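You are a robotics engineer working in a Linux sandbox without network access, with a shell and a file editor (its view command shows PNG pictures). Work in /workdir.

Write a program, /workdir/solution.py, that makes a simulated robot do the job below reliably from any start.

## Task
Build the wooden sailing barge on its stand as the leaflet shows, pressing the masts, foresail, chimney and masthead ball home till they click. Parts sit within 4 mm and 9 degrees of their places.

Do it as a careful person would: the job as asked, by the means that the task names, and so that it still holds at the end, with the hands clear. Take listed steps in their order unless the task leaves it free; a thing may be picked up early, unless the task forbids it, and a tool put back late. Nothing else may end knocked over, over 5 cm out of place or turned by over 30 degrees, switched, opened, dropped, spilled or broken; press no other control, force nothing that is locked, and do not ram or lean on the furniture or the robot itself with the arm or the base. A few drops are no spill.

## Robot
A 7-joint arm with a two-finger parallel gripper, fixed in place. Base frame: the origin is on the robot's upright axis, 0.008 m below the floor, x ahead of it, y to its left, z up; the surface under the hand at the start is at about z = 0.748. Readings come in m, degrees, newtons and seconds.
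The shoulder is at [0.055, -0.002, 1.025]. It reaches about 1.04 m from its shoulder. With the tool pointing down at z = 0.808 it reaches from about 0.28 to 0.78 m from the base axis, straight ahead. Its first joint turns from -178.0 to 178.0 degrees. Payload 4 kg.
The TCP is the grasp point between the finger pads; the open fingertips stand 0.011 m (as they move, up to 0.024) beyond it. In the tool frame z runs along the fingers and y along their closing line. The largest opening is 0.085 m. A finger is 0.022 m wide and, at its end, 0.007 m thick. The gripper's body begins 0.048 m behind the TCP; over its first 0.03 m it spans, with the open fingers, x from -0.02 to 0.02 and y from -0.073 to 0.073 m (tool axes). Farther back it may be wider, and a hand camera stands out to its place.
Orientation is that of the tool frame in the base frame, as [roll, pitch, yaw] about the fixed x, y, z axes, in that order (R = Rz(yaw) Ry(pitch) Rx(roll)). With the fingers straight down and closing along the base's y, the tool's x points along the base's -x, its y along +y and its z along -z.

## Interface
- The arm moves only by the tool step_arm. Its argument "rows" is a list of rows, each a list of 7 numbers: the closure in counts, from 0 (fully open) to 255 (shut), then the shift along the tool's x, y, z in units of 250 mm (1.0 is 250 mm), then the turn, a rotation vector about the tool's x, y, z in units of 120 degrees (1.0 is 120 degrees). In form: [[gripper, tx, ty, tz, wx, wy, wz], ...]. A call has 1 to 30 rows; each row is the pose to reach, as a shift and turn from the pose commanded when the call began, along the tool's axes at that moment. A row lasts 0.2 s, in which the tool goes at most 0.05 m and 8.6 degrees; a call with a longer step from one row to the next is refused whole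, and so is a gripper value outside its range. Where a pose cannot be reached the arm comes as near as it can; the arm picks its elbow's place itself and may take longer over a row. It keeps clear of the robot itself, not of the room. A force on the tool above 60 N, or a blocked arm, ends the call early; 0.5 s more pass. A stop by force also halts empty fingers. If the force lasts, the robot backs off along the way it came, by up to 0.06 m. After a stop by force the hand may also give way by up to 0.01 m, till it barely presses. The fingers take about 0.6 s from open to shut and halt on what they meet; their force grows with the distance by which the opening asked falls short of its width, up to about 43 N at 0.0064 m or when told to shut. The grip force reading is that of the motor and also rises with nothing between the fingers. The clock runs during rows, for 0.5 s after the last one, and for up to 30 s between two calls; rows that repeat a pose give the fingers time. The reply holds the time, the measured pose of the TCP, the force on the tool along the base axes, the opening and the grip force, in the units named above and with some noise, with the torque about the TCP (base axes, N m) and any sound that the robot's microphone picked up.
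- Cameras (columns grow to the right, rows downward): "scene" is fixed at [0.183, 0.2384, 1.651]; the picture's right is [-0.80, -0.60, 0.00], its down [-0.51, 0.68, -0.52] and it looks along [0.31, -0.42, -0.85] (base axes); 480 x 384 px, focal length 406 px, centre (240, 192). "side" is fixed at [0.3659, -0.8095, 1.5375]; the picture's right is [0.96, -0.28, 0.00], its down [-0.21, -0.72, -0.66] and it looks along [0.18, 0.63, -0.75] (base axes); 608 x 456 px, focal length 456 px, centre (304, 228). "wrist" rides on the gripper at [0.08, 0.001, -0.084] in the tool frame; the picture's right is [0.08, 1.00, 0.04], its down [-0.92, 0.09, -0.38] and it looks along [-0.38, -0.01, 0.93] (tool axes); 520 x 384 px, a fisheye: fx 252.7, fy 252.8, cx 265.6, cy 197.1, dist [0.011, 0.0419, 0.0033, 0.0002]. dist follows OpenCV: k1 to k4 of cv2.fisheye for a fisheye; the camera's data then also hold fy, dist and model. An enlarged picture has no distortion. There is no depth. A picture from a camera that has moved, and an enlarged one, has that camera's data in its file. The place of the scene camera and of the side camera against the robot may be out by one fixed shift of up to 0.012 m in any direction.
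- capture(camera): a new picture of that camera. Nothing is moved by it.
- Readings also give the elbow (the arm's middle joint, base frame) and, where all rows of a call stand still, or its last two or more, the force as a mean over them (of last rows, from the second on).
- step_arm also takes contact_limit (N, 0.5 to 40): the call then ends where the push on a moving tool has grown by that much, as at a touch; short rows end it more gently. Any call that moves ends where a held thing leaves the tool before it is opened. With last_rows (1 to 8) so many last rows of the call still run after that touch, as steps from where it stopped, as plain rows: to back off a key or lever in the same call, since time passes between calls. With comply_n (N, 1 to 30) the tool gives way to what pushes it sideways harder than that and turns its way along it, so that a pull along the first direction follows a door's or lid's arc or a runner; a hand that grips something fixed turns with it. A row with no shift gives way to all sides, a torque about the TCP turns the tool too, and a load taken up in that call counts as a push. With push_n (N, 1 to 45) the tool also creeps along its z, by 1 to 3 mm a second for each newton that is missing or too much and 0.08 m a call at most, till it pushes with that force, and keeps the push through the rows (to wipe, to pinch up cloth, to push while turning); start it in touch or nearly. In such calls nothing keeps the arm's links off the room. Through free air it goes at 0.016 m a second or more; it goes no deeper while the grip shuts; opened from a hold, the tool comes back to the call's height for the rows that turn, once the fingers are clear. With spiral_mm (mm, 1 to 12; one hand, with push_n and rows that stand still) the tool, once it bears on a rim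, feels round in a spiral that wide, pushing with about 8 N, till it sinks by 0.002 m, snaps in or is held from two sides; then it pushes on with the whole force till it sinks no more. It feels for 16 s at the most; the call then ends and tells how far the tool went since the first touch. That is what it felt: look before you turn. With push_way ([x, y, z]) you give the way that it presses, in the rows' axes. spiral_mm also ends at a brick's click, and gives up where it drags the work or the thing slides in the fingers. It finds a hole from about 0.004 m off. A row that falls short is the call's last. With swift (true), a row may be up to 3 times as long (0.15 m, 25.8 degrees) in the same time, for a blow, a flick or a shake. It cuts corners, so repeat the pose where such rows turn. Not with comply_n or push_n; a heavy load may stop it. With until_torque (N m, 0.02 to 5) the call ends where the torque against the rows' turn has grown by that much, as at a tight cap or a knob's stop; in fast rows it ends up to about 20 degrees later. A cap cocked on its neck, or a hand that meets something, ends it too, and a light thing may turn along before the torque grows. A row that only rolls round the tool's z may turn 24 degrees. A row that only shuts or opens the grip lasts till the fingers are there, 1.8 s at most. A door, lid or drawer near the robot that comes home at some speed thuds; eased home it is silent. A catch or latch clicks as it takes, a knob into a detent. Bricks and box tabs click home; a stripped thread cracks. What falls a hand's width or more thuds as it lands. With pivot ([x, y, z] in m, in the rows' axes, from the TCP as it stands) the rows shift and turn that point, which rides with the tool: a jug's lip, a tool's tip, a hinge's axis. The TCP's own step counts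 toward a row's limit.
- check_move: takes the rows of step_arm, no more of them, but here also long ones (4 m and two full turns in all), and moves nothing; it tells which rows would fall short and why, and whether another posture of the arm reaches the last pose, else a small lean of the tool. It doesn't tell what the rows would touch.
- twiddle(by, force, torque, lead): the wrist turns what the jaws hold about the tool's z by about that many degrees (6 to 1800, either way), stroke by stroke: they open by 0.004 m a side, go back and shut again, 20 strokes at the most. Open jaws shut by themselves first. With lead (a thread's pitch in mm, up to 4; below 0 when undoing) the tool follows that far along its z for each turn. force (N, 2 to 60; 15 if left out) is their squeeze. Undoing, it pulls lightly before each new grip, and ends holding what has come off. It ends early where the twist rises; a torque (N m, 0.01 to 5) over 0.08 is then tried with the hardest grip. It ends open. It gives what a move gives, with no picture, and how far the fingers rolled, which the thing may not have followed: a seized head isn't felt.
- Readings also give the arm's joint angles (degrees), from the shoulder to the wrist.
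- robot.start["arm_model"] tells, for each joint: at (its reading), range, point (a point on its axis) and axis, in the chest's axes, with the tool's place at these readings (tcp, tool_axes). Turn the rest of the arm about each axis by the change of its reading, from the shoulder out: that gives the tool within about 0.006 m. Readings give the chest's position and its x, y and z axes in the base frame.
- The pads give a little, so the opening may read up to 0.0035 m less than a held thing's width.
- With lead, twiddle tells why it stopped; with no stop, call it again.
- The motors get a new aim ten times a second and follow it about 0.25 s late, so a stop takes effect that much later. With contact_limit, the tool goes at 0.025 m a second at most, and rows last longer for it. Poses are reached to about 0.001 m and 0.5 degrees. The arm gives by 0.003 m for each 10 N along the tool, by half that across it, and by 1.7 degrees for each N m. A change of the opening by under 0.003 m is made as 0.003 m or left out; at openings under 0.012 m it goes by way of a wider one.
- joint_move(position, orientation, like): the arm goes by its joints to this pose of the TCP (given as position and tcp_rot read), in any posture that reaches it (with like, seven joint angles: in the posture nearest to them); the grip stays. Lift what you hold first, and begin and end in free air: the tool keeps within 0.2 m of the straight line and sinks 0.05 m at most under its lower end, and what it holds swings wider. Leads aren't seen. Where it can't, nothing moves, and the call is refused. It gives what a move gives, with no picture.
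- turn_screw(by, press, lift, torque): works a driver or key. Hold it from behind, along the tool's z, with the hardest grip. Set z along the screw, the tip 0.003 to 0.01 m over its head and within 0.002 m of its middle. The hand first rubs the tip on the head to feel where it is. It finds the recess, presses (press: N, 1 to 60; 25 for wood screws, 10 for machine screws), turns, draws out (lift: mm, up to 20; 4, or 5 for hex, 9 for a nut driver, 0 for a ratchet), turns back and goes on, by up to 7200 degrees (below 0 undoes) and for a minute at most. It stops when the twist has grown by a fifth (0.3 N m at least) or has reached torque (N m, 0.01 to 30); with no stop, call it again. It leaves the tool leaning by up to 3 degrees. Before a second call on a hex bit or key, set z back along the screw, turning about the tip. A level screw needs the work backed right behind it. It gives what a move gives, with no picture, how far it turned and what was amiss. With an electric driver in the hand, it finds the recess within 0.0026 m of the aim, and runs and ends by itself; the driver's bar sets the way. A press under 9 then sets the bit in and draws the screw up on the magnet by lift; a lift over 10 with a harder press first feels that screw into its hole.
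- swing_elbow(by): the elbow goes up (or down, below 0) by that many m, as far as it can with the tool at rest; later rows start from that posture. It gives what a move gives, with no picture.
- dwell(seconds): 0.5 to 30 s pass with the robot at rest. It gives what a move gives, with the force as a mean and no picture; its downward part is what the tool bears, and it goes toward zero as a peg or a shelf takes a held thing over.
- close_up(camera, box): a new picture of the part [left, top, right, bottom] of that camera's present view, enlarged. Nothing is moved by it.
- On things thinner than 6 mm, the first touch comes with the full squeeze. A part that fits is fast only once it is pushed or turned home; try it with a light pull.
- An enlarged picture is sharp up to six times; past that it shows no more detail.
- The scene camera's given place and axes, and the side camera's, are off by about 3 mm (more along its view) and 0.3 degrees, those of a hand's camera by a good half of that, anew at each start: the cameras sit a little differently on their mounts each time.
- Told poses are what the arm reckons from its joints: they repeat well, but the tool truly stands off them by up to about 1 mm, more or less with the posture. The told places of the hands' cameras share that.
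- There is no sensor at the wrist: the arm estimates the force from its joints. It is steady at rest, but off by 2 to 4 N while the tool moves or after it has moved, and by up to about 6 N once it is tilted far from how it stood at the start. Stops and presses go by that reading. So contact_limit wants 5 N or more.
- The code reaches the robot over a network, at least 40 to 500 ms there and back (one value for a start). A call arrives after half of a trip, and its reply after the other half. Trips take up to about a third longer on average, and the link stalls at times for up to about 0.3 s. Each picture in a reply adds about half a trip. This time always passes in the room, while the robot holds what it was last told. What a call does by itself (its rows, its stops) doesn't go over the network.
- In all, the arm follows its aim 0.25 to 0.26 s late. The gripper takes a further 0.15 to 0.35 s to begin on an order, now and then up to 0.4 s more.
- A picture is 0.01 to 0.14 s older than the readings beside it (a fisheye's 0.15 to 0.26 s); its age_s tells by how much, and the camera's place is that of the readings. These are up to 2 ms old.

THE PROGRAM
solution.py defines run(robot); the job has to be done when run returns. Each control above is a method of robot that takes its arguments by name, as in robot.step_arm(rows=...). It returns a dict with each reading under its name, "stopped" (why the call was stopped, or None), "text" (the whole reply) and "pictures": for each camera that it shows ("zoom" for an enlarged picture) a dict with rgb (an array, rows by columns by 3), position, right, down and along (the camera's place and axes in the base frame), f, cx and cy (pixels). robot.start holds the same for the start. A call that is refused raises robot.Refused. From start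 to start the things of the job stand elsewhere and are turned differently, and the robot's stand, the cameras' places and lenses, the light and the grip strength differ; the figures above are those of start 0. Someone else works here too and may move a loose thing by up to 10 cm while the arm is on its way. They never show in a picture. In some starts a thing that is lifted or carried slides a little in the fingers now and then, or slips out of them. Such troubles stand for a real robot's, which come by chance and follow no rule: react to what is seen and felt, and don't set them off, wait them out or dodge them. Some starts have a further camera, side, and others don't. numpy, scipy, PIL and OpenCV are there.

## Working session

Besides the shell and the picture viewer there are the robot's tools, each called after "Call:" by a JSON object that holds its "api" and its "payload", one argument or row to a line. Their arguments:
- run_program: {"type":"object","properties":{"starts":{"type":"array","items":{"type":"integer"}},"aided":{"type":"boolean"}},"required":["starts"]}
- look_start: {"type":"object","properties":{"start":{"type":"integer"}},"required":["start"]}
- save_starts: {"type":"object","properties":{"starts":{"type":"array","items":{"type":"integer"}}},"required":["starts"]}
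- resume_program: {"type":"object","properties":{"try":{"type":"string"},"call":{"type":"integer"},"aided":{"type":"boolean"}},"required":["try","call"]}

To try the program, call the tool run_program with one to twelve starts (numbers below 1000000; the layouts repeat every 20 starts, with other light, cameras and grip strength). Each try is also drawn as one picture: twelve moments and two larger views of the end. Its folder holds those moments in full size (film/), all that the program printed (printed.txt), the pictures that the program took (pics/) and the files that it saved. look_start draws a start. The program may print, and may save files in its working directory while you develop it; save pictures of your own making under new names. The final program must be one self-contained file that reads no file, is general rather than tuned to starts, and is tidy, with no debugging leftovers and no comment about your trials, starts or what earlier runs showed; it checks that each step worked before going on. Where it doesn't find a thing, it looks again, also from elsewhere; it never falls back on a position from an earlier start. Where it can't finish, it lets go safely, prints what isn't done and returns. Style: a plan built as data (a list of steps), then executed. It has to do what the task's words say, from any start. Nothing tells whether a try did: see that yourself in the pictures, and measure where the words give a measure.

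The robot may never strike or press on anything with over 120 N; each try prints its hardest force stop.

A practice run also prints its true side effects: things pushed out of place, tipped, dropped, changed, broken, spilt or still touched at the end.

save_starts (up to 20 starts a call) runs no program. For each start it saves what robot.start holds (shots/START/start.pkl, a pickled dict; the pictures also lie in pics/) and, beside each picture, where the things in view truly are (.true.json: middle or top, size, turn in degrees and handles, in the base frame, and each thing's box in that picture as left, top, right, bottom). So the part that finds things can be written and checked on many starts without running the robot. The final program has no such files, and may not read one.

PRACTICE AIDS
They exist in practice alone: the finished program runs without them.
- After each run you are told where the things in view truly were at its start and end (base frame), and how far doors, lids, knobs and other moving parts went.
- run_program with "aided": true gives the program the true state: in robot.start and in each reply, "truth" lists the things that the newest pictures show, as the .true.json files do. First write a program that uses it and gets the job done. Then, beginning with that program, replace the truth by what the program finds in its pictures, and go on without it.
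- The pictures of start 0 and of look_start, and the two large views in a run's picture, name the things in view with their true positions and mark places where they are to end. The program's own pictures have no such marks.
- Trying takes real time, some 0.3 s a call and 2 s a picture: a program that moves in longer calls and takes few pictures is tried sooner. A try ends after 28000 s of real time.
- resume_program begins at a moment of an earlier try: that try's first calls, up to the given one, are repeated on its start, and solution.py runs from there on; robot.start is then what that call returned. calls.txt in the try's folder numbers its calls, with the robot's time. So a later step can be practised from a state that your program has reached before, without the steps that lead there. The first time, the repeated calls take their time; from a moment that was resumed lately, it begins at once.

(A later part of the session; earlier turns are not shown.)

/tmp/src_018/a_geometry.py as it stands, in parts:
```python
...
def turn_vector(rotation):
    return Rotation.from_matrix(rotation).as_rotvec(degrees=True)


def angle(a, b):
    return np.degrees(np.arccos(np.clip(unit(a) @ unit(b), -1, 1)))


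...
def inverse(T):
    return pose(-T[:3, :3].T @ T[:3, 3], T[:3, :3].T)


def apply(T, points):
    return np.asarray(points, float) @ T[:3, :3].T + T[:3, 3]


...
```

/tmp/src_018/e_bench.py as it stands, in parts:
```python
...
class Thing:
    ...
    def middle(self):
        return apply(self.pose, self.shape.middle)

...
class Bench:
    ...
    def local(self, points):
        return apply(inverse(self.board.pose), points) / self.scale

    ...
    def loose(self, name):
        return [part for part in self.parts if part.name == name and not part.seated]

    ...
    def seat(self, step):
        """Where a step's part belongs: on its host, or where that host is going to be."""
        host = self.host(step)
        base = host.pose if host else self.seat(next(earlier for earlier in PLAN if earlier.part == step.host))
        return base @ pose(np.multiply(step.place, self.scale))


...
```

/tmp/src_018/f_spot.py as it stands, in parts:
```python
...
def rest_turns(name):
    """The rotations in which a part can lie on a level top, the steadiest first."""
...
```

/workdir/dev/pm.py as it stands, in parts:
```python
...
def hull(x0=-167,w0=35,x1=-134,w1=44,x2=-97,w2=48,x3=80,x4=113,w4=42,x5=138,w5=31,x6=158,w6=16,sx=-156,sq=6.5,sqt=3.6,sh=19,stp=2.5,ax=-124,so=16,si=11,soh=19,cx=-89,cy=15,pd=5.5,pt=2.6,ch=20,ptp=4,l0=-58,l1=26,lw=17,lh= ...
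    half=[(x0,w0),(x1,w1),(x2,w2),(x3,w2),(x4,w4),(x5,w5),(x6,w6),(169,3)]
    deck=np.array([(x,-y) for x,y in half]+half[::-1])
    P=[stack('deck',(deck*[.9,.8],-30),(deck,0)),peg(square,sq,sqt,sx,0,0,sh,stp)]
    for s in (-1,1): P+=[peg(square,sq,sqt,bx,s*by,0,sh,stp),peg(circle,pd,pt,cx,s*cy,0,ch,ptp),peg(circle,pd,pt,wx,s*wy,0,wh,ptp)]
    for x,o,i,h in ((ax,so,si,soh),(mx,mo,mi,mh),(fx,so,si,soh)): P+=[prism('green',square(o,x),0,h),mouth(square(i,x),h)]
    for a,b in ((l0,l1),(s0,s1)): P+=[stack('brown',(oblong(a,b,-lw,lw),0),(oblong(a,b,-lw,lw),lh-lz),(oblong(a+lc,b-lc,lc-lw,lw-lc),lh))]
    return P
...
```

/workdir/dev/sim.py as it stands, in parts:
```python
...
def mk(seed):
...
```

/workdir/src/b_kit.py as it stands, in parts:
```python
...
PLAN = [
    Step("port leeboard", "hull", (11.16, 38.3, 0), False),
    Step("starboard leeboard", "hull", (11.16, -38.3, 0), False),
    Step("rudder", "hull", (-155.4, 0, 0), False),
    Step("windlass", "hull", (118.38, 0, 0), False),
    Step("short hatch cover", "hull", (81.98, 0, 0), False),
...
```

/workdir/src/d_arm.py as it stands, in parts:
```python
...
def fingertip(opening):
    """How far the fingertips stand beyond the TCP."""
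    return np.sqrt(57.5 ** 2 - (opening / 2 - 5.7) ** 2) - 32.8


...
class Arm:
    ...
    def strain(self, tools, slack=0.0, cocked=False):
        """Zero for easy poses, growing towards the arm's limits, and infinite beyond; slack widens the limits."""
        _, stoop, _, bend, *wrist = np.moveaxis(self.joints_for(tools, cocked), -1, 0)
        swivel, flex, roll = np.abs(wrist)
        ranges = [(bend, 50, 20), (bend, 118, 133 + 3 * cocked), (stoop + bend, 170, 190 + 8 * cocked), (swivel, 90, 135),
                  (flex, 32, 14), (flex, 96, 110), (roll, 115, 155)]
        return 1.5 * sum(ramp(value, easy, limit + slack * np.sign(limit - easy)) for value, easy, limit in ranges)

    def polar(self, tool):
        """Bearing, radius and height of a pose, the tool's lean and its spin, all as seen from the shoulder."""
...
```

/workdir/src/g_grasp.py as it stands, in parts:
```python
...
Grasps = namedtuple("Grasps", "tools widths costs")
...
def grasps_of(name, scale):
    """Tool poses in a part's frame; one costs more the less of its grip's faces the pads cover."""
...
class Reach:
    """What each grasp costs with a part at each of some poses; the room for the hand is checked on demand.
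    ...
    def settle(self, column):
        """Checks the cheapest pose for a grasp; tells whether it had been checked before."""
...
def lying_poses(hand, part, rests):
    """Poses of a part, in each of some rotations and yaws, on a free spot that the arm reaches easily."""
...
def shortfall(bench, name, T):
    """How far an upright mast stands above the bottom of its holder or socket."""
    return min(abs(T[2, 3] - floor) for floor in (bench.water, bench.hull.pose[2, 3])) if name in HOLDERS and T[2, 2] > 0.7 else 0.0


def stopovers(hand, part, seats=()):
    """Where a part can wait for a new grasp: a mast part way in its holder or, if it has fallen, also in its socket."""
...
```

```bash
cd /workdir && cat > /tmp/dm2.py <<'E'
import sys
src=open('/workdir/dev/sim.py').read().split("if __name__")[0]; exec(src)
for seed in map(int,sys.argv[1].split(',')):
  for k in (13,15):
    h=mk(seed); b=h.bench
    for s in PLAN[:k]:
        p=b.loose(s.part)[0]; p.pose=b.seat(s); p.seated=True
    step=PLAN[k]; p=b.loose(step.part)[0]; R=rest_turns(p.name)
    L=lying_poses(h,p,R[:2]); p.pose=L[0]; G0=grasps_of(p.name,b.scale); print(seed,p.name,'hull r',h.polar(b.hull.pose)[:2].round(),'spot',b.local(p.middle()).round(), h.polar(p.pose)[:2].round())
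    def feas(T):
        r=Reach(h,p,T[None],G)
        for c in np.flatnonzero(np.isfinite(r.costs[0])):
            if np.isfinite(r.costs[0,c]): r.settle(c)
        return r.costs[0]
    def desc(c,T):
        out={}
        for i in np.flatnonzero(np.isfinite(c)):
            key=(int(round(angle(G.tools[i][:3,2],-Z))),int(apply(G.tools[i],(0,0,fingertip(7)))[2]>60),'' if np.isfinite(h.strain(T@G.tools[i])) else 'C'); out[key]=1
        return ','.join('%d%s%s'%(a,'ft'[t],c) for (a,t,c),v in sorted(out.items()) if a<=90)
    for face in (0,1):
        G=G0; anyl=np.zeros(len(G.costs),bool)
        for T in L[8*face:8*face+8]: c=feas(T); anyl|=np.isfinite(c)
        G=Grasps(*[x[anyl] for x in G]); o=[]
        for T in stopovers(h,p,[b.seat(step)])[:-16]:
            if shortfall(b,p.name,T)>8:
                d=desc(feas(T),T)
                if d: o.append(('h' if T[2,3]<b.water+20 else 's')+'%.0f '%turn_vector((inverse(b.hull.pose)@T)[:3,:3])[2]+d)
        print('   ',face,' | '.join(o))
E
(timeout 200 python3 /tmp/dm2.py 0,1,3 > /tmp/m1.txt & timeout 200 python3 /tmp/dm2.py 7,8,10 > /tmp/m2.txt; wait); cat /tmp/m1.txt /tmp/m2.txt
```

```text
0 foresail hull r [-17. 643.] spot [ 196. -330.  -55.] [-54. 560.]
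    0 h0 30f | s0 30f,38f,45f,52f,60f,68f,68fC,75fC,82fC,90fC | s-90 30f
    1 h180 30f | s90 30f | s180 30f,38f,45f,52f,60f,68f,68fC,75fC,83fC,90fC
0 small mast hull r [-17. 643.] spot [ 182. -316.  -55.] [-45. 466.]
    0 h180 52tC,83tC | h-90 30f,30t,38f | s90 30f,30t,38f,38t,45f,45t,52f,52t,60f,60t,68f,68t,75f,83f,83t
    1 h0 52tC,82tC | h90 30f,30t,38f | s0 52fC,52tC,60tC | s-90 30f,30t,38f,38t,45f,45t,52f,52t,60f,60t,68f,68t,75f,82f,82t
1 foresail hull r [ -9. 682.] spot [ 266. -330.  -55.] [-49. 559.]
    0 h0 30f | s0 30f,38f,45f,52f,60fC,68fC,75fC,82fC,90fC | s-90 30f
    1 h180 30f | s90 30f | s180 30f,38f,45f,52f,60fC,68fC,75fC,83fC,90fC
1 small mast hull r [ -9. 682.] spot [-280. -302.  -55.] [ 31. 476.]
    0 h180 38t,52t,83tC
    1 h0 38t,52t,82tC | s0 52fC,52tC,60fC,60tC,68fC,68tC,75fC,82fC,82tC,90tC
3 foresail hull r [ -1. 661.] spot [ 154. -330.  -55.] [-31. 440.]
    0 h0 45f | s0 45f,52fC,60fC,68fC,75fC,82fC,90fC | s-90 45f
    1 h90 45f | h180 45f | s90 45f | s180 45f,52fC,60fC,68fC,75fC,83fC,90fC
3 small mast hull r [ -1. 661.] spot [-280. -316.  -55.] [ 40. 486.]
    0 h180 38f,45t,52t,83tC
    1 h0 38f,38t,45t,52t,82tC | s0 52fC,52tC,60fC,60tC,68fC,68tC,75fC,82fC,82tC,90tC
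7 foresail hull r [  3. 624.] spot [-280. -330.  -55.] [ 38. 437.]
    0 h0 30f,45f | s0 45fC,52fC,60fC | s90 30f | s-90 30f,38f,45f
    1 h90 45f | h180 45f | s90 38f,45f | s180 45fC,52fC,60fC
7 small mast hull r [  3. 624.] spot [-280. -316.  -55.] [ 47. 514.]
    0 h180 30t,38f,38t,45t,52t,68t,83tC | h-90 38f,38t,45t,52t,83t | s-90 30t
    1 h0 30t,38f,38t,45t,52t,68t,82tC | h90 38t,45t,52t,82t | s0 30t,38f,38t,45f,45t,52fC,52t,60fC,60tC,68fC,68tC,75fC,82fC,82tC,90tC | s90 30t
8 foresail hull r [-12. 692.] spot [ 252. -330.  -55.] [-50. 566.]
    0 h0 30f | s0 30f,38f,45f,52f,60fC,68fC,75fC,82fC,90fC | s-90 30f
    1 h180 30f | s90 30f | s180 30f,38f,45f,52f,60fC,68fC,75fC,83fC,90fC
8 small mast hull r [-12. 692.] spot [-280. -302.  -55.] [ 28. 474.]
    0 h180 38t,52t,83tC
    1 h0 38t,52t,82tC | s0 52fC,52tC,60fC,60tC,68fC,68tC,75fC,82fC,82tC,90fC,90tC
10 foresail hull r [-14. 644.] spot [ 280. -330.  -55.] [-55. 564.]
    0 h0 30f | s0 30f,38f,45f,52f,52fC,60fC,68fC,75fC,82fC,90fC | s-90 30f,38f
    1 h180 30f | s90 30f,38f | s180 30f,38f,45f,52f,52fC,60fC,68fC,75fC,83fC,90fC
10 small mast hull r [-14. 644.] spot [ 266. -316.  -55.] [-46. 474.]
    0 h180 30f,52tC,83tC | h-90 30f,38f | s90 30f,30t,38f,38t,45f,45t,52f,52t,60f
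    1 h0 30f,52tC,82tC | h90 30f,38f | s0 52fC,52tC,60fC,60tC | s-90 30f,30t,38f,38t,45f,45t,52f,52t,60f
```

```bash
cd /workdir && wc -l src/*.py && cat build.sh && cat src/a_geometry.py src/b_kit.py
```

```text
   236 src/a_geometry.py
   149 src/b_kit.py
   195 src/c_vision.py
   180 src/d_arm.py
   166 src/e_bench.py
   194 src/f_spot.py
   210 src/g_grasp.py
   149 src/h_hand.py
    69 src/i_survey.py
   425 src/j_build.py
  1973 total
#!/bin/bash
# ./build.sh dev  -> with recorder;  ./build.sh -> final
cd /workdir
if [ "$1" = dev ]; then cat src/*.py $2 dev/rec.py > solution.py; else cat src/*.py | grep -v '# DEV$' > solution.py; fi
python3 -m py_compile solution.py && wc -l solution.py
"""Builds the wooden sailing barge on its stand, in the order of the leaflet.

Every piece has a small edge model that is fitted to the hand camera's pictures.
Lengths are in millimetres and angles in degrees; poses are 4 x 4 matrices in the base frame.
"""
import contextlib
import functools
import itertools
from collections import Counter, namedtuple

import cv2
import numpy as np
from scipy.spatial import ConvexHull, cKDTree
from scipy.spatial.transform import Rotation

# ---------------------------------------------------------------- poses

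X, Y, Z = np.eye(3)


def unit(v):
    v = np.asarray(v, float)
    return v / np.maximum(np.linalg.norm(v, axis=-1, keepdims=True), 1e-9)


def turn(axis, degrees):
    return cv2.Rodrigues(unit(axis) * np.radians(degrees))[0]


def turn_vector(rotation):
    return Rotation.from_matrix(rotation).as_rotvec(degrees=True)


def angle(a, b):
    return np.degrees(np.arccos(np.clip(unit(a) @ unit(b), -1, 1)))


def turn_onto(a, b):
    axis = np.cross(a, b)
    if np.linalg.norm(axis) < 1e-9:
        axis = np.cross(a, X if abs(unit(a)[0]) < 0.9 else Y)
    return turn(axis, angle(a, b))


def pose(position=(0, 0, 0), rotation=np.eye(3)):
    T = np.zeros(np.shape(rotation)[:-2] + (4, 4))
    T[..., :3, :3], T[..., :3, 3], T[..., 3, 3] = rotation, position, 1
    return T


def inverse(T):
    return pose(-T[:3, :3].T @ T[:3, 3], T[:3, :3].T)


def apply(T, points):
    return np.asarray(points, float) @ T[:3, :3].T + T[:3, 3]


def shifted(T, shift):
    return pose(T[:3, 3] + shift, T[:3, :3])


def turned_about(T, point, rotation):
    return pose(point + rotation @ (T[:3, 3] - point), rotation @ T[:3, :3])


def apart(A, B):
    """The distance and the angle between two poses."""
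    return np.linalg.norm(A[:3, 3] - B[:3, 3]), np.linalg.norm(turn_vector(A[:3, :3].T @ B[:3, :3]))


def between(A, B, share):
    first, last = Rotation.from_matrix(A[:3, :3]), Rotation.from_matrix(B[:3, :3])
    return pose(A[:3, 3] + share * (B[:3, 3] - A[:3, 3]), (first * (first.inv() * last) ** share).as_matrix())


# ---------------------------------------------------------------- shapes

Piece = namedtuple("Piece", "rings colour kind")


def oblong(x0, x1, y0, y1):
    return np.array([(x0, y0), (x1, y0), (x1, y1), (x0, y1)], float)


def square(side, x=0.0, y=0.0):
    return oblong(-side / 2, side / 2, -side / 2, side / 2) + (x, y)


def circle(diameter, x=0.0, y=0.0, sides=20):
    a = np.arange(sides) * 2 * np.pi / sides
    return np.c_[np.cos(a), np.sin(a)] * diameter / 2 + (x, y)


def at_height(outline, z):
    return np.c_[outline, np.full(len(outline), float(z))]


def stack(colour, *levels, kind="solid"):
    """A convex solid through outlines at rising heights."""
    return Piece(np.array([at_height(outline, z) for outline, z in levels]), colour, kind)


def prism(colour, outline, z0, z1):
    return stack(colour, (outline, z0), (outline, z1))


def turned(colour, *profile):
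    """A solid of revolution through pairs of diameter and height."""
    return stack(colour, *[(circle(diameter), z) for diameter, z in profile])


def plate(colour, outline, y0, y1):
    """An upright plate with a convex outline in x and z."""
    return Piece(np.array([[(x, y, z) for x, z in outline] for y in (y0, y1)], float), colour, "solid")


def peg(shape, width, tip, x, y, z0, z1, taper):
    return stack("wood", (shape(width, x, y), z0), (shape(width, x, y), z1 - taper), (shape(tip, x, y), z1))


def mouth(outline, z):
    """The rim of a hole in a level face."""
    return Piece(at_height(outline, z)[None], None, "mark")


def porthole(diameter, x, y, z):
    return Piece(at_height(circle(diameter, x, z), y)[None][..., [0, 2, 1]], None, "mark")


def piece_faces(piece):
    """Outward normals of a piece's side faces (band, side, 3) and of its two ends."""
    rings = piece.rings
    ahead = np.roll(rings, -1, axis=1)
    sides = unit(np.cross(ahead[1:] - rings[:-1], rings[1:] - ahead[:-1]))
    end = unit(np.cross(rings[0], ahead[0]).sum(0))
    if piece.kind == "solid" and end @ (rings[-1].mean(0) - rings[0].mean(0)) < 0:
        sides, end = -sides, -end
    return sides, end


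def piece_edges(piece):
    """Rows of start, end and the normals of the two faces that meet in an edge."""
    rings = piece.rings
    ahead = np.roll(rings, -1, axis=1)
    sides, end = piece_faces(piece)
    cap = np.broadcast_to(end, rings[:1].shape)
    if piece.kind == "mark":
        return np.stack([rings, ahead, cap, -cap], 2).reshape(-1, 4, 3)
    bands = np.concatenate([-cap, sides, cap] if piece.kind == "solid" else [sides[-1:], sides, sides[-1:]])
    around = np.stack([rings, ahead, bands[:-1], bands[1:]], 2)
    along = np.stack([rings[:-1], rings[1:], sides, np.roll(sides, 1, axis=1)], 2)
    return np.concatenate([around, along]).reshape(-1, 4, 3)


def piece_skin(piece, spacing):
    """Points spread over a piece's surface, with their normals."""
    rings = piece.rings
    ahead = np.roll(rings, -1, axis=1)
    sides, end = piece_faces(piece)
    corners = [np.stack([rings[:-1], ahead[:-1], ahead[1:]], 2), np.stack([rings[:-1], ahead[1:], rings[1:]], 2)]
    normals = [sides, sides]
    for k, sign in ((0, -1), (-1, 1)) if piece.kind == "solid" else ():
        corners.append(np.stack([rings[k], ahead[k], np.broadcast_to(rings[k].mean(0), rings[k].shape)], 1)[None])
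        normals.append(np.broadcast_to(sign * end, rings[:1].shape))
    corners, normals = np.concatenate(corners).reshape(-1, 3, 3), np.concatenate(normals).reshape(-1, 3)
    legs = corners[:, 1:] - corners[:, :1]
    area = np.cumsum(np.linalg.norm(np.cross(legs[:, 0], legs[:, 1]), axis=1) / 2)
    count = np.arange(int(area[-1] / spacing ** 2) + 1)
    face = np.searchsorted(area, (count + 0.5) / len(count) * area[-1])
    share = (0.5 + count[:, None] * (0.7548777, 0.5698403)) % 1
    share = np.where(share.sum(1, keepdims=True) > 1, 1 - share, share)
    return corners[face, 0] + np.einsum("nk,nkj->nj", share, legs[face]), normals[face]


def thinned(points, cell):
    """The first of the points in each cell of a grid."""
    return points[np.unique(np.floor(points / cell) @ (1, 1e3, 1e6), return_index=True)[1]]


class Shape:
    """A rigid thing made of pieces: its edges for fitting and its skin for colours and collisions."""

    def __init__(self, pieces, scale=1.0, spacing=1.0):
        self.pieces = [p._replace(rings=p.rings * scale) for p in pieces]
        self.edges = np.concatenate([piece_edges(p) for p in self.pieces])
        start, end, first, second = self.edges.transpose(1, 0, 2)
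        count = np.maximum(1, np.round(np.linalg.norm(end - start, axis=1) / spacing)).astype(int)
        self.edge_of = np.repeat(np.arange(len(count)), count)
        self.share = np.concatenate([(np.arange(n) + 0.5) / n for n in count])[:, None]
        self.dots = start[self.edge_of] + self.share * (end - start)[self.edge_of]
        self.tangents = unit(end - start)[self.edge_of]
        self.lengths = (np.linalg.norm(end - start, axis=1) / count)[self.edge_of]
        self.sharp = (first * second).sum(1) < np.cos(np.radians(35))
        bodies = [p for p in self.pieces if p.kind != "mark"]
        self.solids = [p.rings.reshape(-1, 3) for p in bodies]
        self.walls = [np.unique(ConvexHull(p.rings.reshape(-1, 3)).equations.round(4), axis=0)
                      for p in bodies if p.kind == "solid"]
        self.corners = np.concatenate(self.solids)
        self.middle = (self.corners.min(0) + self.corners.max(0)) / 2
        self.radius = np.linalg.norm(self.corners - self.middle, axis=1).max()
        skins = [piece_skin(p, 2.0 * spacing) for p in bodies]
        skin, normals = (np.concatenate(a) for a in zip(*skins))
        colours = np.concatenate([[p.colour] * len(s[0]) for p, s in zip(bodies, skins)])
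        outside = ~self.contains(skin + 0.3 * normals)
        self.skin, self.normals, self.colours = skin[outside], normals[outside], colours[outside]
        self.cloud = thinned(np.concatenate([self.corners, self.dots[self.sharp[self.edge_of]], self.skin]), 3.5)
        self.boxes = np.array([np.c_[solid.min(0), solid.max(0)] for solid in self.solids])

    def contains(self, points, margin=0.0):
        inside = np.zeros(len(points), bool)
        for walls in self.walls:
            inside |= (points @ walls[:, :3].T + walls[:, 3]).max(1) < margin
        return inside

    def hides(self, points, eye, margin=-0.15):
        """Which of the points this shape hides from the eye; all in the shape's own frame."""
        hidden = np.zeros(len(points), bool)
        for walls in self.walls:
            here = walls[:, :3] @ points.T + walls[:, 3:] - margin
            rate = (walls[:, :3] @ eye + walls[:, 3] - margin)[:, None] - here + 1e-9
            crossing = -here / rate
            hidden |= np.where(rate < 0, crossing, 0).max(0, initial=0) < np.where(rate > 0, crossing, 1).min(0)
        return hidden

    def visible_dots(self, eye, most=400):
        """Indices of edge dots that show from the eye, evenly spread along the edges."""
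        sight = unit(eye - self.edges[:, 0])
        first, second = (self.edges[:, 2] * sight).sum(1), (self.edges[:, 3] * sight).sum(1)
        outline = (first > 0) != (second > 0)
        index = np.flatnonzero((outline | (self.sharp & (np.minimum(first, second) > 0.08)))[self.edge_of])
        run = np.cumsum(self.lengths[index])
        index = index[np.unique(np.searchsorted(run, (np.arange(most) + 0.5) / most * run[-1]))]
        return index[~self.hides(self.dots[index], eye)]


# ---------------------------------------------------------------- the kit and the plan
# The hull's frame has its origin on the deck, x towards the bow and y to port. A seated part has the
# same axes, with its origin at the foot of its hole or post. The kit's true size is measured on the hull.

WATER, TABLE = -49.6, -58.3
BOARD, RIM = (-342.5, 326.0, -199.8, 123.6), 10.4
HOLDERS = {"main mast": (303, 76.7, 21.7), "foresail": (303, -9.5, 19.7), "small mast": (-243, 76.7, 19.7)}
ROUND = 24

Grip = namedtuple("Grip", "axis box cost", defaults=[0.0])
Design = namedtuple("Design", "pieces turns lead grips")
Step = namedtuple("Step", "part host place clicks")


def hull_pieces():
    side = [(-166, 34.5), (-132.45, 44.1), (-94.2, 47.95), (78.25, 47.95), (111.75, 42.2), (137.6, 30.65),
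            (157, 16.1), (169, 3)]
    deck = np.array([(x, -y) for x, y in side] + side[::-1])
    pieces = [stack("wood", (deck * (0.9, 0.8), -30), (deck, 0))]
    for x, y in ((-155.4, 0), (11.16, 38.3), (11.16, -38.3)):
        pieces.append(peg(square, 6.78, 3.27, x, y, 0, 19.2, 2.83))
    for (x, height), y in itertools.product(((-88.36, 19.24), (118.38, 17.3)), (-15.3, 15.3)):
        pieces.append(peg(circle, 5.63, 2.47, x, y, 0, height, 3.7))
    for x, outer, inner in ((-122.83, 16, 10.85), (45.63, 17.9, 12.77), (143.28, 16, 10.85)):
        pieces += [prism("green", square(outer, x), 0, 17.3), mouth(square(inner, x), 17.3)]
    for x0, x1 in ((-58.15, 24.96), (67.21, 96.75)):
        foot, top = oblong(x0, x1, -16.66, 16.66), oblong(x0 + 1.9, x1 - 1.9, -14.75, 14.75)
        pieces.append(stack("wood", (foot, 0), (foot, 3.65), (top, 6.9)))
    return pieces


def board_pieces():
    """The board first, then the hull's stand, the masts' holders and the bare posts."""
    pieces = [prism("wood", oblong(*BOARD), TABLE, WATER), prism("wood", oblong(-118, 118, -46, 46), WATER, -40)]
    pieces += [prism("wood", square(side, x, y), WATER, WATER + 23) for x, y, side in HOLDERS.values()]
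    pieces.append(prism("wood", square(7.7, -243), WATER, WATER + 30))
    for x, y, offset in ((-264.5, -96, 4), (-242, -158, 0), (293.5, -158, 0)):
        pieces += [prism("wood", square(16, x, y), WATER, WATER + 34),
                   peg(square, 6.75, 3.3, x + offset, y, WATER + 34, WATER + 52, 2.8)]
    return pieces + [mouth(oblong(*np.add(BOARD, (RIM, -RIM, RIM, -RIM))), WATER)]


def leeboard(side):
    blade = [(8.53, 14.58), (-8.94, 14.58), (-63.02, -2.51), (-66.65, -13.62), (-57.52, -26.41), (8.53, 1.91)]
    inner, joint, outer = side * np.array([-8.55, 10.45, 16.15])
    return Design([prism("wood", oblong(-8.53, 8.53, *sorted((inner, joint))), 0, 14.87), mouth(square(7.56), 14.87),
                   mouth(square(9.2), 0), plate("wood", blade, joint, outer)], 1, 19.2,
                  [Grip(Y, (-8.5, 8.5, inner, outer, 0, 14.8)), Grip(X, (-8.53, 8.53, inner, joint, 0, 14.8), 0.2),
                   Grip(turn(Y, -20.4) @ Z, (-40, -8, joint, outer, -2.9, 18.0), 0.5)])


def mast_grips(side, z0, z1, axes=(X, Y)):
    return [Grip(axis, (-side / 2, side / 2, -side / 2, side / 2, z0, z1)) for axis in axes]


def corner_grips(z):
    """A thin mast that has fallen over can be pinched with the fingertips' corners."""
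    return [Grip(X, (-3.85, 3.85, *span, z - 3, z + 3), 3.0) for span in ((0.3, 3.85), (-3.85, -0.3))]


# turns: in how many turns about z a part looks alike. lead: how far it slides to its seat.
# A grip closes along its axis on two faces of its box, which is turned with a slanting axis.
KIT = {
    "port leeboard": leeboard(1),
    "starboard leeboard": leeboard(-1),
    "rudder": Design(
        [prism("white", oblong(-11.86, 8.56, -8.56, 8.56), 0, 14.9), mouth(square(7.5), 14.9), mouth(square(9.2), 0),
         plate("white", [(-12, -28.47), (-12, 14.54), (-19.08, 14.54), (-41.93, -13.89), (-41.93, -28.47)], -3.73, 3.73)],
        1, 19.2, [Grip(Y, (-11.8, 8.5, -8.56, 8.56, 0, 14.9)), Grip(X, (-41.93, -12, -3.7, 3.7, -28.4, -13.9), 0.5),
                  Grip(Z, (-11.8, 8.5, -8.5, 8.5, 0, 14.9))]),
    "windlass": Design(
        [prism("blue", oblong(-8.52, 8.52, *span), 0, 18.82) for span in ((8.75, 21.9), (-21.9, -8.75))]
        + [plate("blue", circle(13.37, 0, 10.85), -8.75, 8.75)]
        + [mouth(circle(width, 0, y), z) for y in (-15.3, 15.3) for width, z in ((8.6, 0), (7.07, 18.82))],
        2, 17.3, [Grip(Y, (-8.5, 8.5, -21.9, 21.9, 0, 18.8)), Grip(X, (-8.52, 8.52, 8.8, 21.9, 0, 18.8), 0.3)]),
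    "short hatch cover": Design(
        [prism("green", oblong(-18.9, 18.9, -20.78, 20.78), 0, 15.05), mouth(oblong(-15.5, 15.5, -17.4, 17.4), 0),
         peg(circle, 12.26, 5.57, 0, 0, 15.05, 27.87, 7.25)],
        2, 6.9, [Grip(axis, (-18.9, 18.9, -20.78, 20.78, 0, 15)) for axis in (X, Y)]),
    "long hatch cover": Design(
        [prism("green", oblong(-45.62, 45.62, -20.76, 20.76), 0, 15), mouth(oblong(-42.2, 42.2, -17.4, 17.4), 0)]
        + [peg(circle, 5.67, 2.5, 22.6 * k, 0, 15, 28.7, 3.45) for k in (-1.5, -0.5, 0.5, 1.5)],
        2, 6.9, [Grip(Y, (x - 15, x + 15, -20.76, 20.76, 0, 15)) for x in (0, 25)]),
    "deck cabin": Design(
        [prism("white", oblong(-19.07, 19.07, -24.84, 24.84), 0, 20.42), peg(circle, 5.64, 2.54, 0, 0, 20.42, 31.24, 3.64)]
        + [mouth(circle(width, 0, y), z) for y in (-15.33, 15.33) for width, z in ((8.5, 0), (6.94, 20.42))]
        + [porthole(8.2, x, y, 10.8) for x in (-9.58, 9.58) for y in (-24.84, 24.84)],
        2, 19.2, [Grip(axis, (-19.07, 19.07, -24.84, 24.84, 0, 20.4)) for axis in (X, Y)]),
    "barrel": Design(
        [turned("wood", (15.83, 0), (18.64, 4.6), (19.13, 11.5), (18.64, 18.4), (15.83, 23.02)),
         turned("black", (17.8, 2.9), (18.73, 4.78)), turned("black", (18.73, 18.24), (17.8, 20.12)),
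         mouth(circle(8.4), 0), mouth(circle(6.8), 23.02)],
        ROUND, 13.7, [Grip(Y, (-2, 2, -9.55, 9.55, 5, 18)), Grip(Z, (-7, 7, -6, 6, 0, 23.02), 0.5)]),
    "lifebuoy": Design(
        [Piece(np.array([at_height(circle(24.44 + 10.6 * np.cos(a), sides=24), 5.3 + 5.3 * np.sin(a))
                         for a in np.linspace(0, 2 * np.pi, 17)]), "striped", "ring")],
        ROUND, 12.8, [Grip(Y, (-2, 2, -17.5, 17.5, 2, 8.6))]),
    "chimney": Design(
        [prism("black", circle(13.47), 0, 22.16), prism("black", circle(16.35), 22.16, 26.04),
         mouth(circle(8.1), 0), mouth(circle(6.54), 26.04)],
        ROUND, 10.8, [Grip(Y, (-2, 2, -8.17, 8.17, 14, 26)), Grip(Z, (-7, 7, -6, 6, 0, 26.04), 0.5)]),
    "foresail": Design(
        [prism("wood", square(7.67), 0, 44),
         plate("white", [(-3.8, 33.45), (-3.8, 43.3), (-81.35, 121.6), (-74.5, 35.3)], -1.82, 1.82)],
        1, 17.3, mast_grips(7.67, 24, 44, [Y]) + mast_grips(7.67, 15, 33, [X]) + corner_grips(24)
        + [Grip(Y, (-42, -24, -1.82, 1.82, 44, 62), 1.5), Grip(Y, (-77, -59, -1.82, 1.82, 78, 96), 1.8)]),
    "main mast": Design(
        [prism("wood", square(9.6), 0, 124.6), prism("wood", square(15.24), 124.6, 127.5),
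         prism("wood", square(7.72), 127.5, 160.9), peg(circle, 5.75, 2.6, 0, 0, 160.9, 172, 3.66),
         plate("rust", [(-4.8, 44.9), (-4.8, 121), (-84.3, 128.6), (-107.2, 42.9)], -1.84, 1.84)],
        1, 17.3, mast_grips(7.72, 130, 160) + mast_grips(9.6, 85, 115, [Y]) + mast_grips(9.6, 26, 44, [X])),
    "small mast": Design(
        [prism("wood", square(7.71), 0, 100),
         plate("rust", [(-3.85, 37.9), (-3.85, 87.3), (-44.1, 102.6), (-57.5, 35.9)], -1.84, 1.84)],
        1, 17.3, mast_grips(7.71, 72, 100, [Y]) + mast_grips(7.71, 88, 100, [X]) + mast_grips(7.71, 19, 37, [X])
        + corner_grips(28) + corner_grips(97)),
    "topsail": Design(
        [prism("wood", square(15.13), 0, 33), mouth(square(8.52), 33), mouth(square(10.1), 0),
         plate("ochre", [(-7.56, 33), (-81.8, 6.44), (-7.56, 1.08)], -1.82, 1.82)],
        1, 44.5, mast_grips(15.13, 8, 33, [Y]) + [Grip(X, (-7.56, 7.56, *span, 16, 24), 1.5) for span in ((4.5, 7.5), (-7.5, -4.5))]
        + [Grip(Z, (-7.5, 7.5, -7.5, 7.5, 0, 33)), Grip(Y, (-40, -22, -1.82, 1.82, 6, 22), 2.5),
           Grip(Y, (-58, -40, -1.82, 1.82, 5, 16), 3.0)]),
    "masthead ball": Design(
        [turned("red", (13, 0), (18.2, 3.9), (18.8, 8.6), (16.6, 13.35), (13.9, 15.8), (9.9, 17.7), (4.9, 18.8)),
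         mouth(circle(8), 0)],
        ROUND, 8.0, [Grip(Y, (-2, 2, -9.4, 9.4, 2, 12))]),
}

PLAN = [
    Step("port leeboard", "hull", (11.16, 38.3, 0), False),
    Step("starboard leeboard", "hull", (11.16, -38.3, 0), False),
    Step("rudder", "hull", (-155.4, 0, 0), False),
    Step("windlass", "hull", (118.38, 0, 0), False),
    Step("short hatch cover", "hull", (81.98, 0, 0), False),
    Step("long hatch cover", "hull", (-16.6, 0, 0), False),
    Step("deck cabin", "hull", (-88.36, 0, 0), False),
    Step("barrel", "long hatch cover", (-33.9, 0, 15), False),
    Step("barrel", "long hatch cover", (-11.3, 0, 15), False),
    Step("barrel", "long hatch cover", (11.3, 0, 15), False),
    Step("barrel", "long hatch cover", (33.9, 0, 15), False),
    Step("lifebuoy", "short hatch cover", (0, 0, 15.05), False),
    Step("chimney", "deck cabin", (0, 0, 20.42), True),
    Step("foresail", "hull", (143.28, 0, 0), True),
    Step("main mast", "hull", (45.63, 0, 0), True),
    Step("small mast", "hull", (-122.83, 0, 0), True),
    Step("topsail", "main mast", (0, 0, 127.5), False),
    Step("masthead ball", "main mast", (0, 0, 164), True),
]
```

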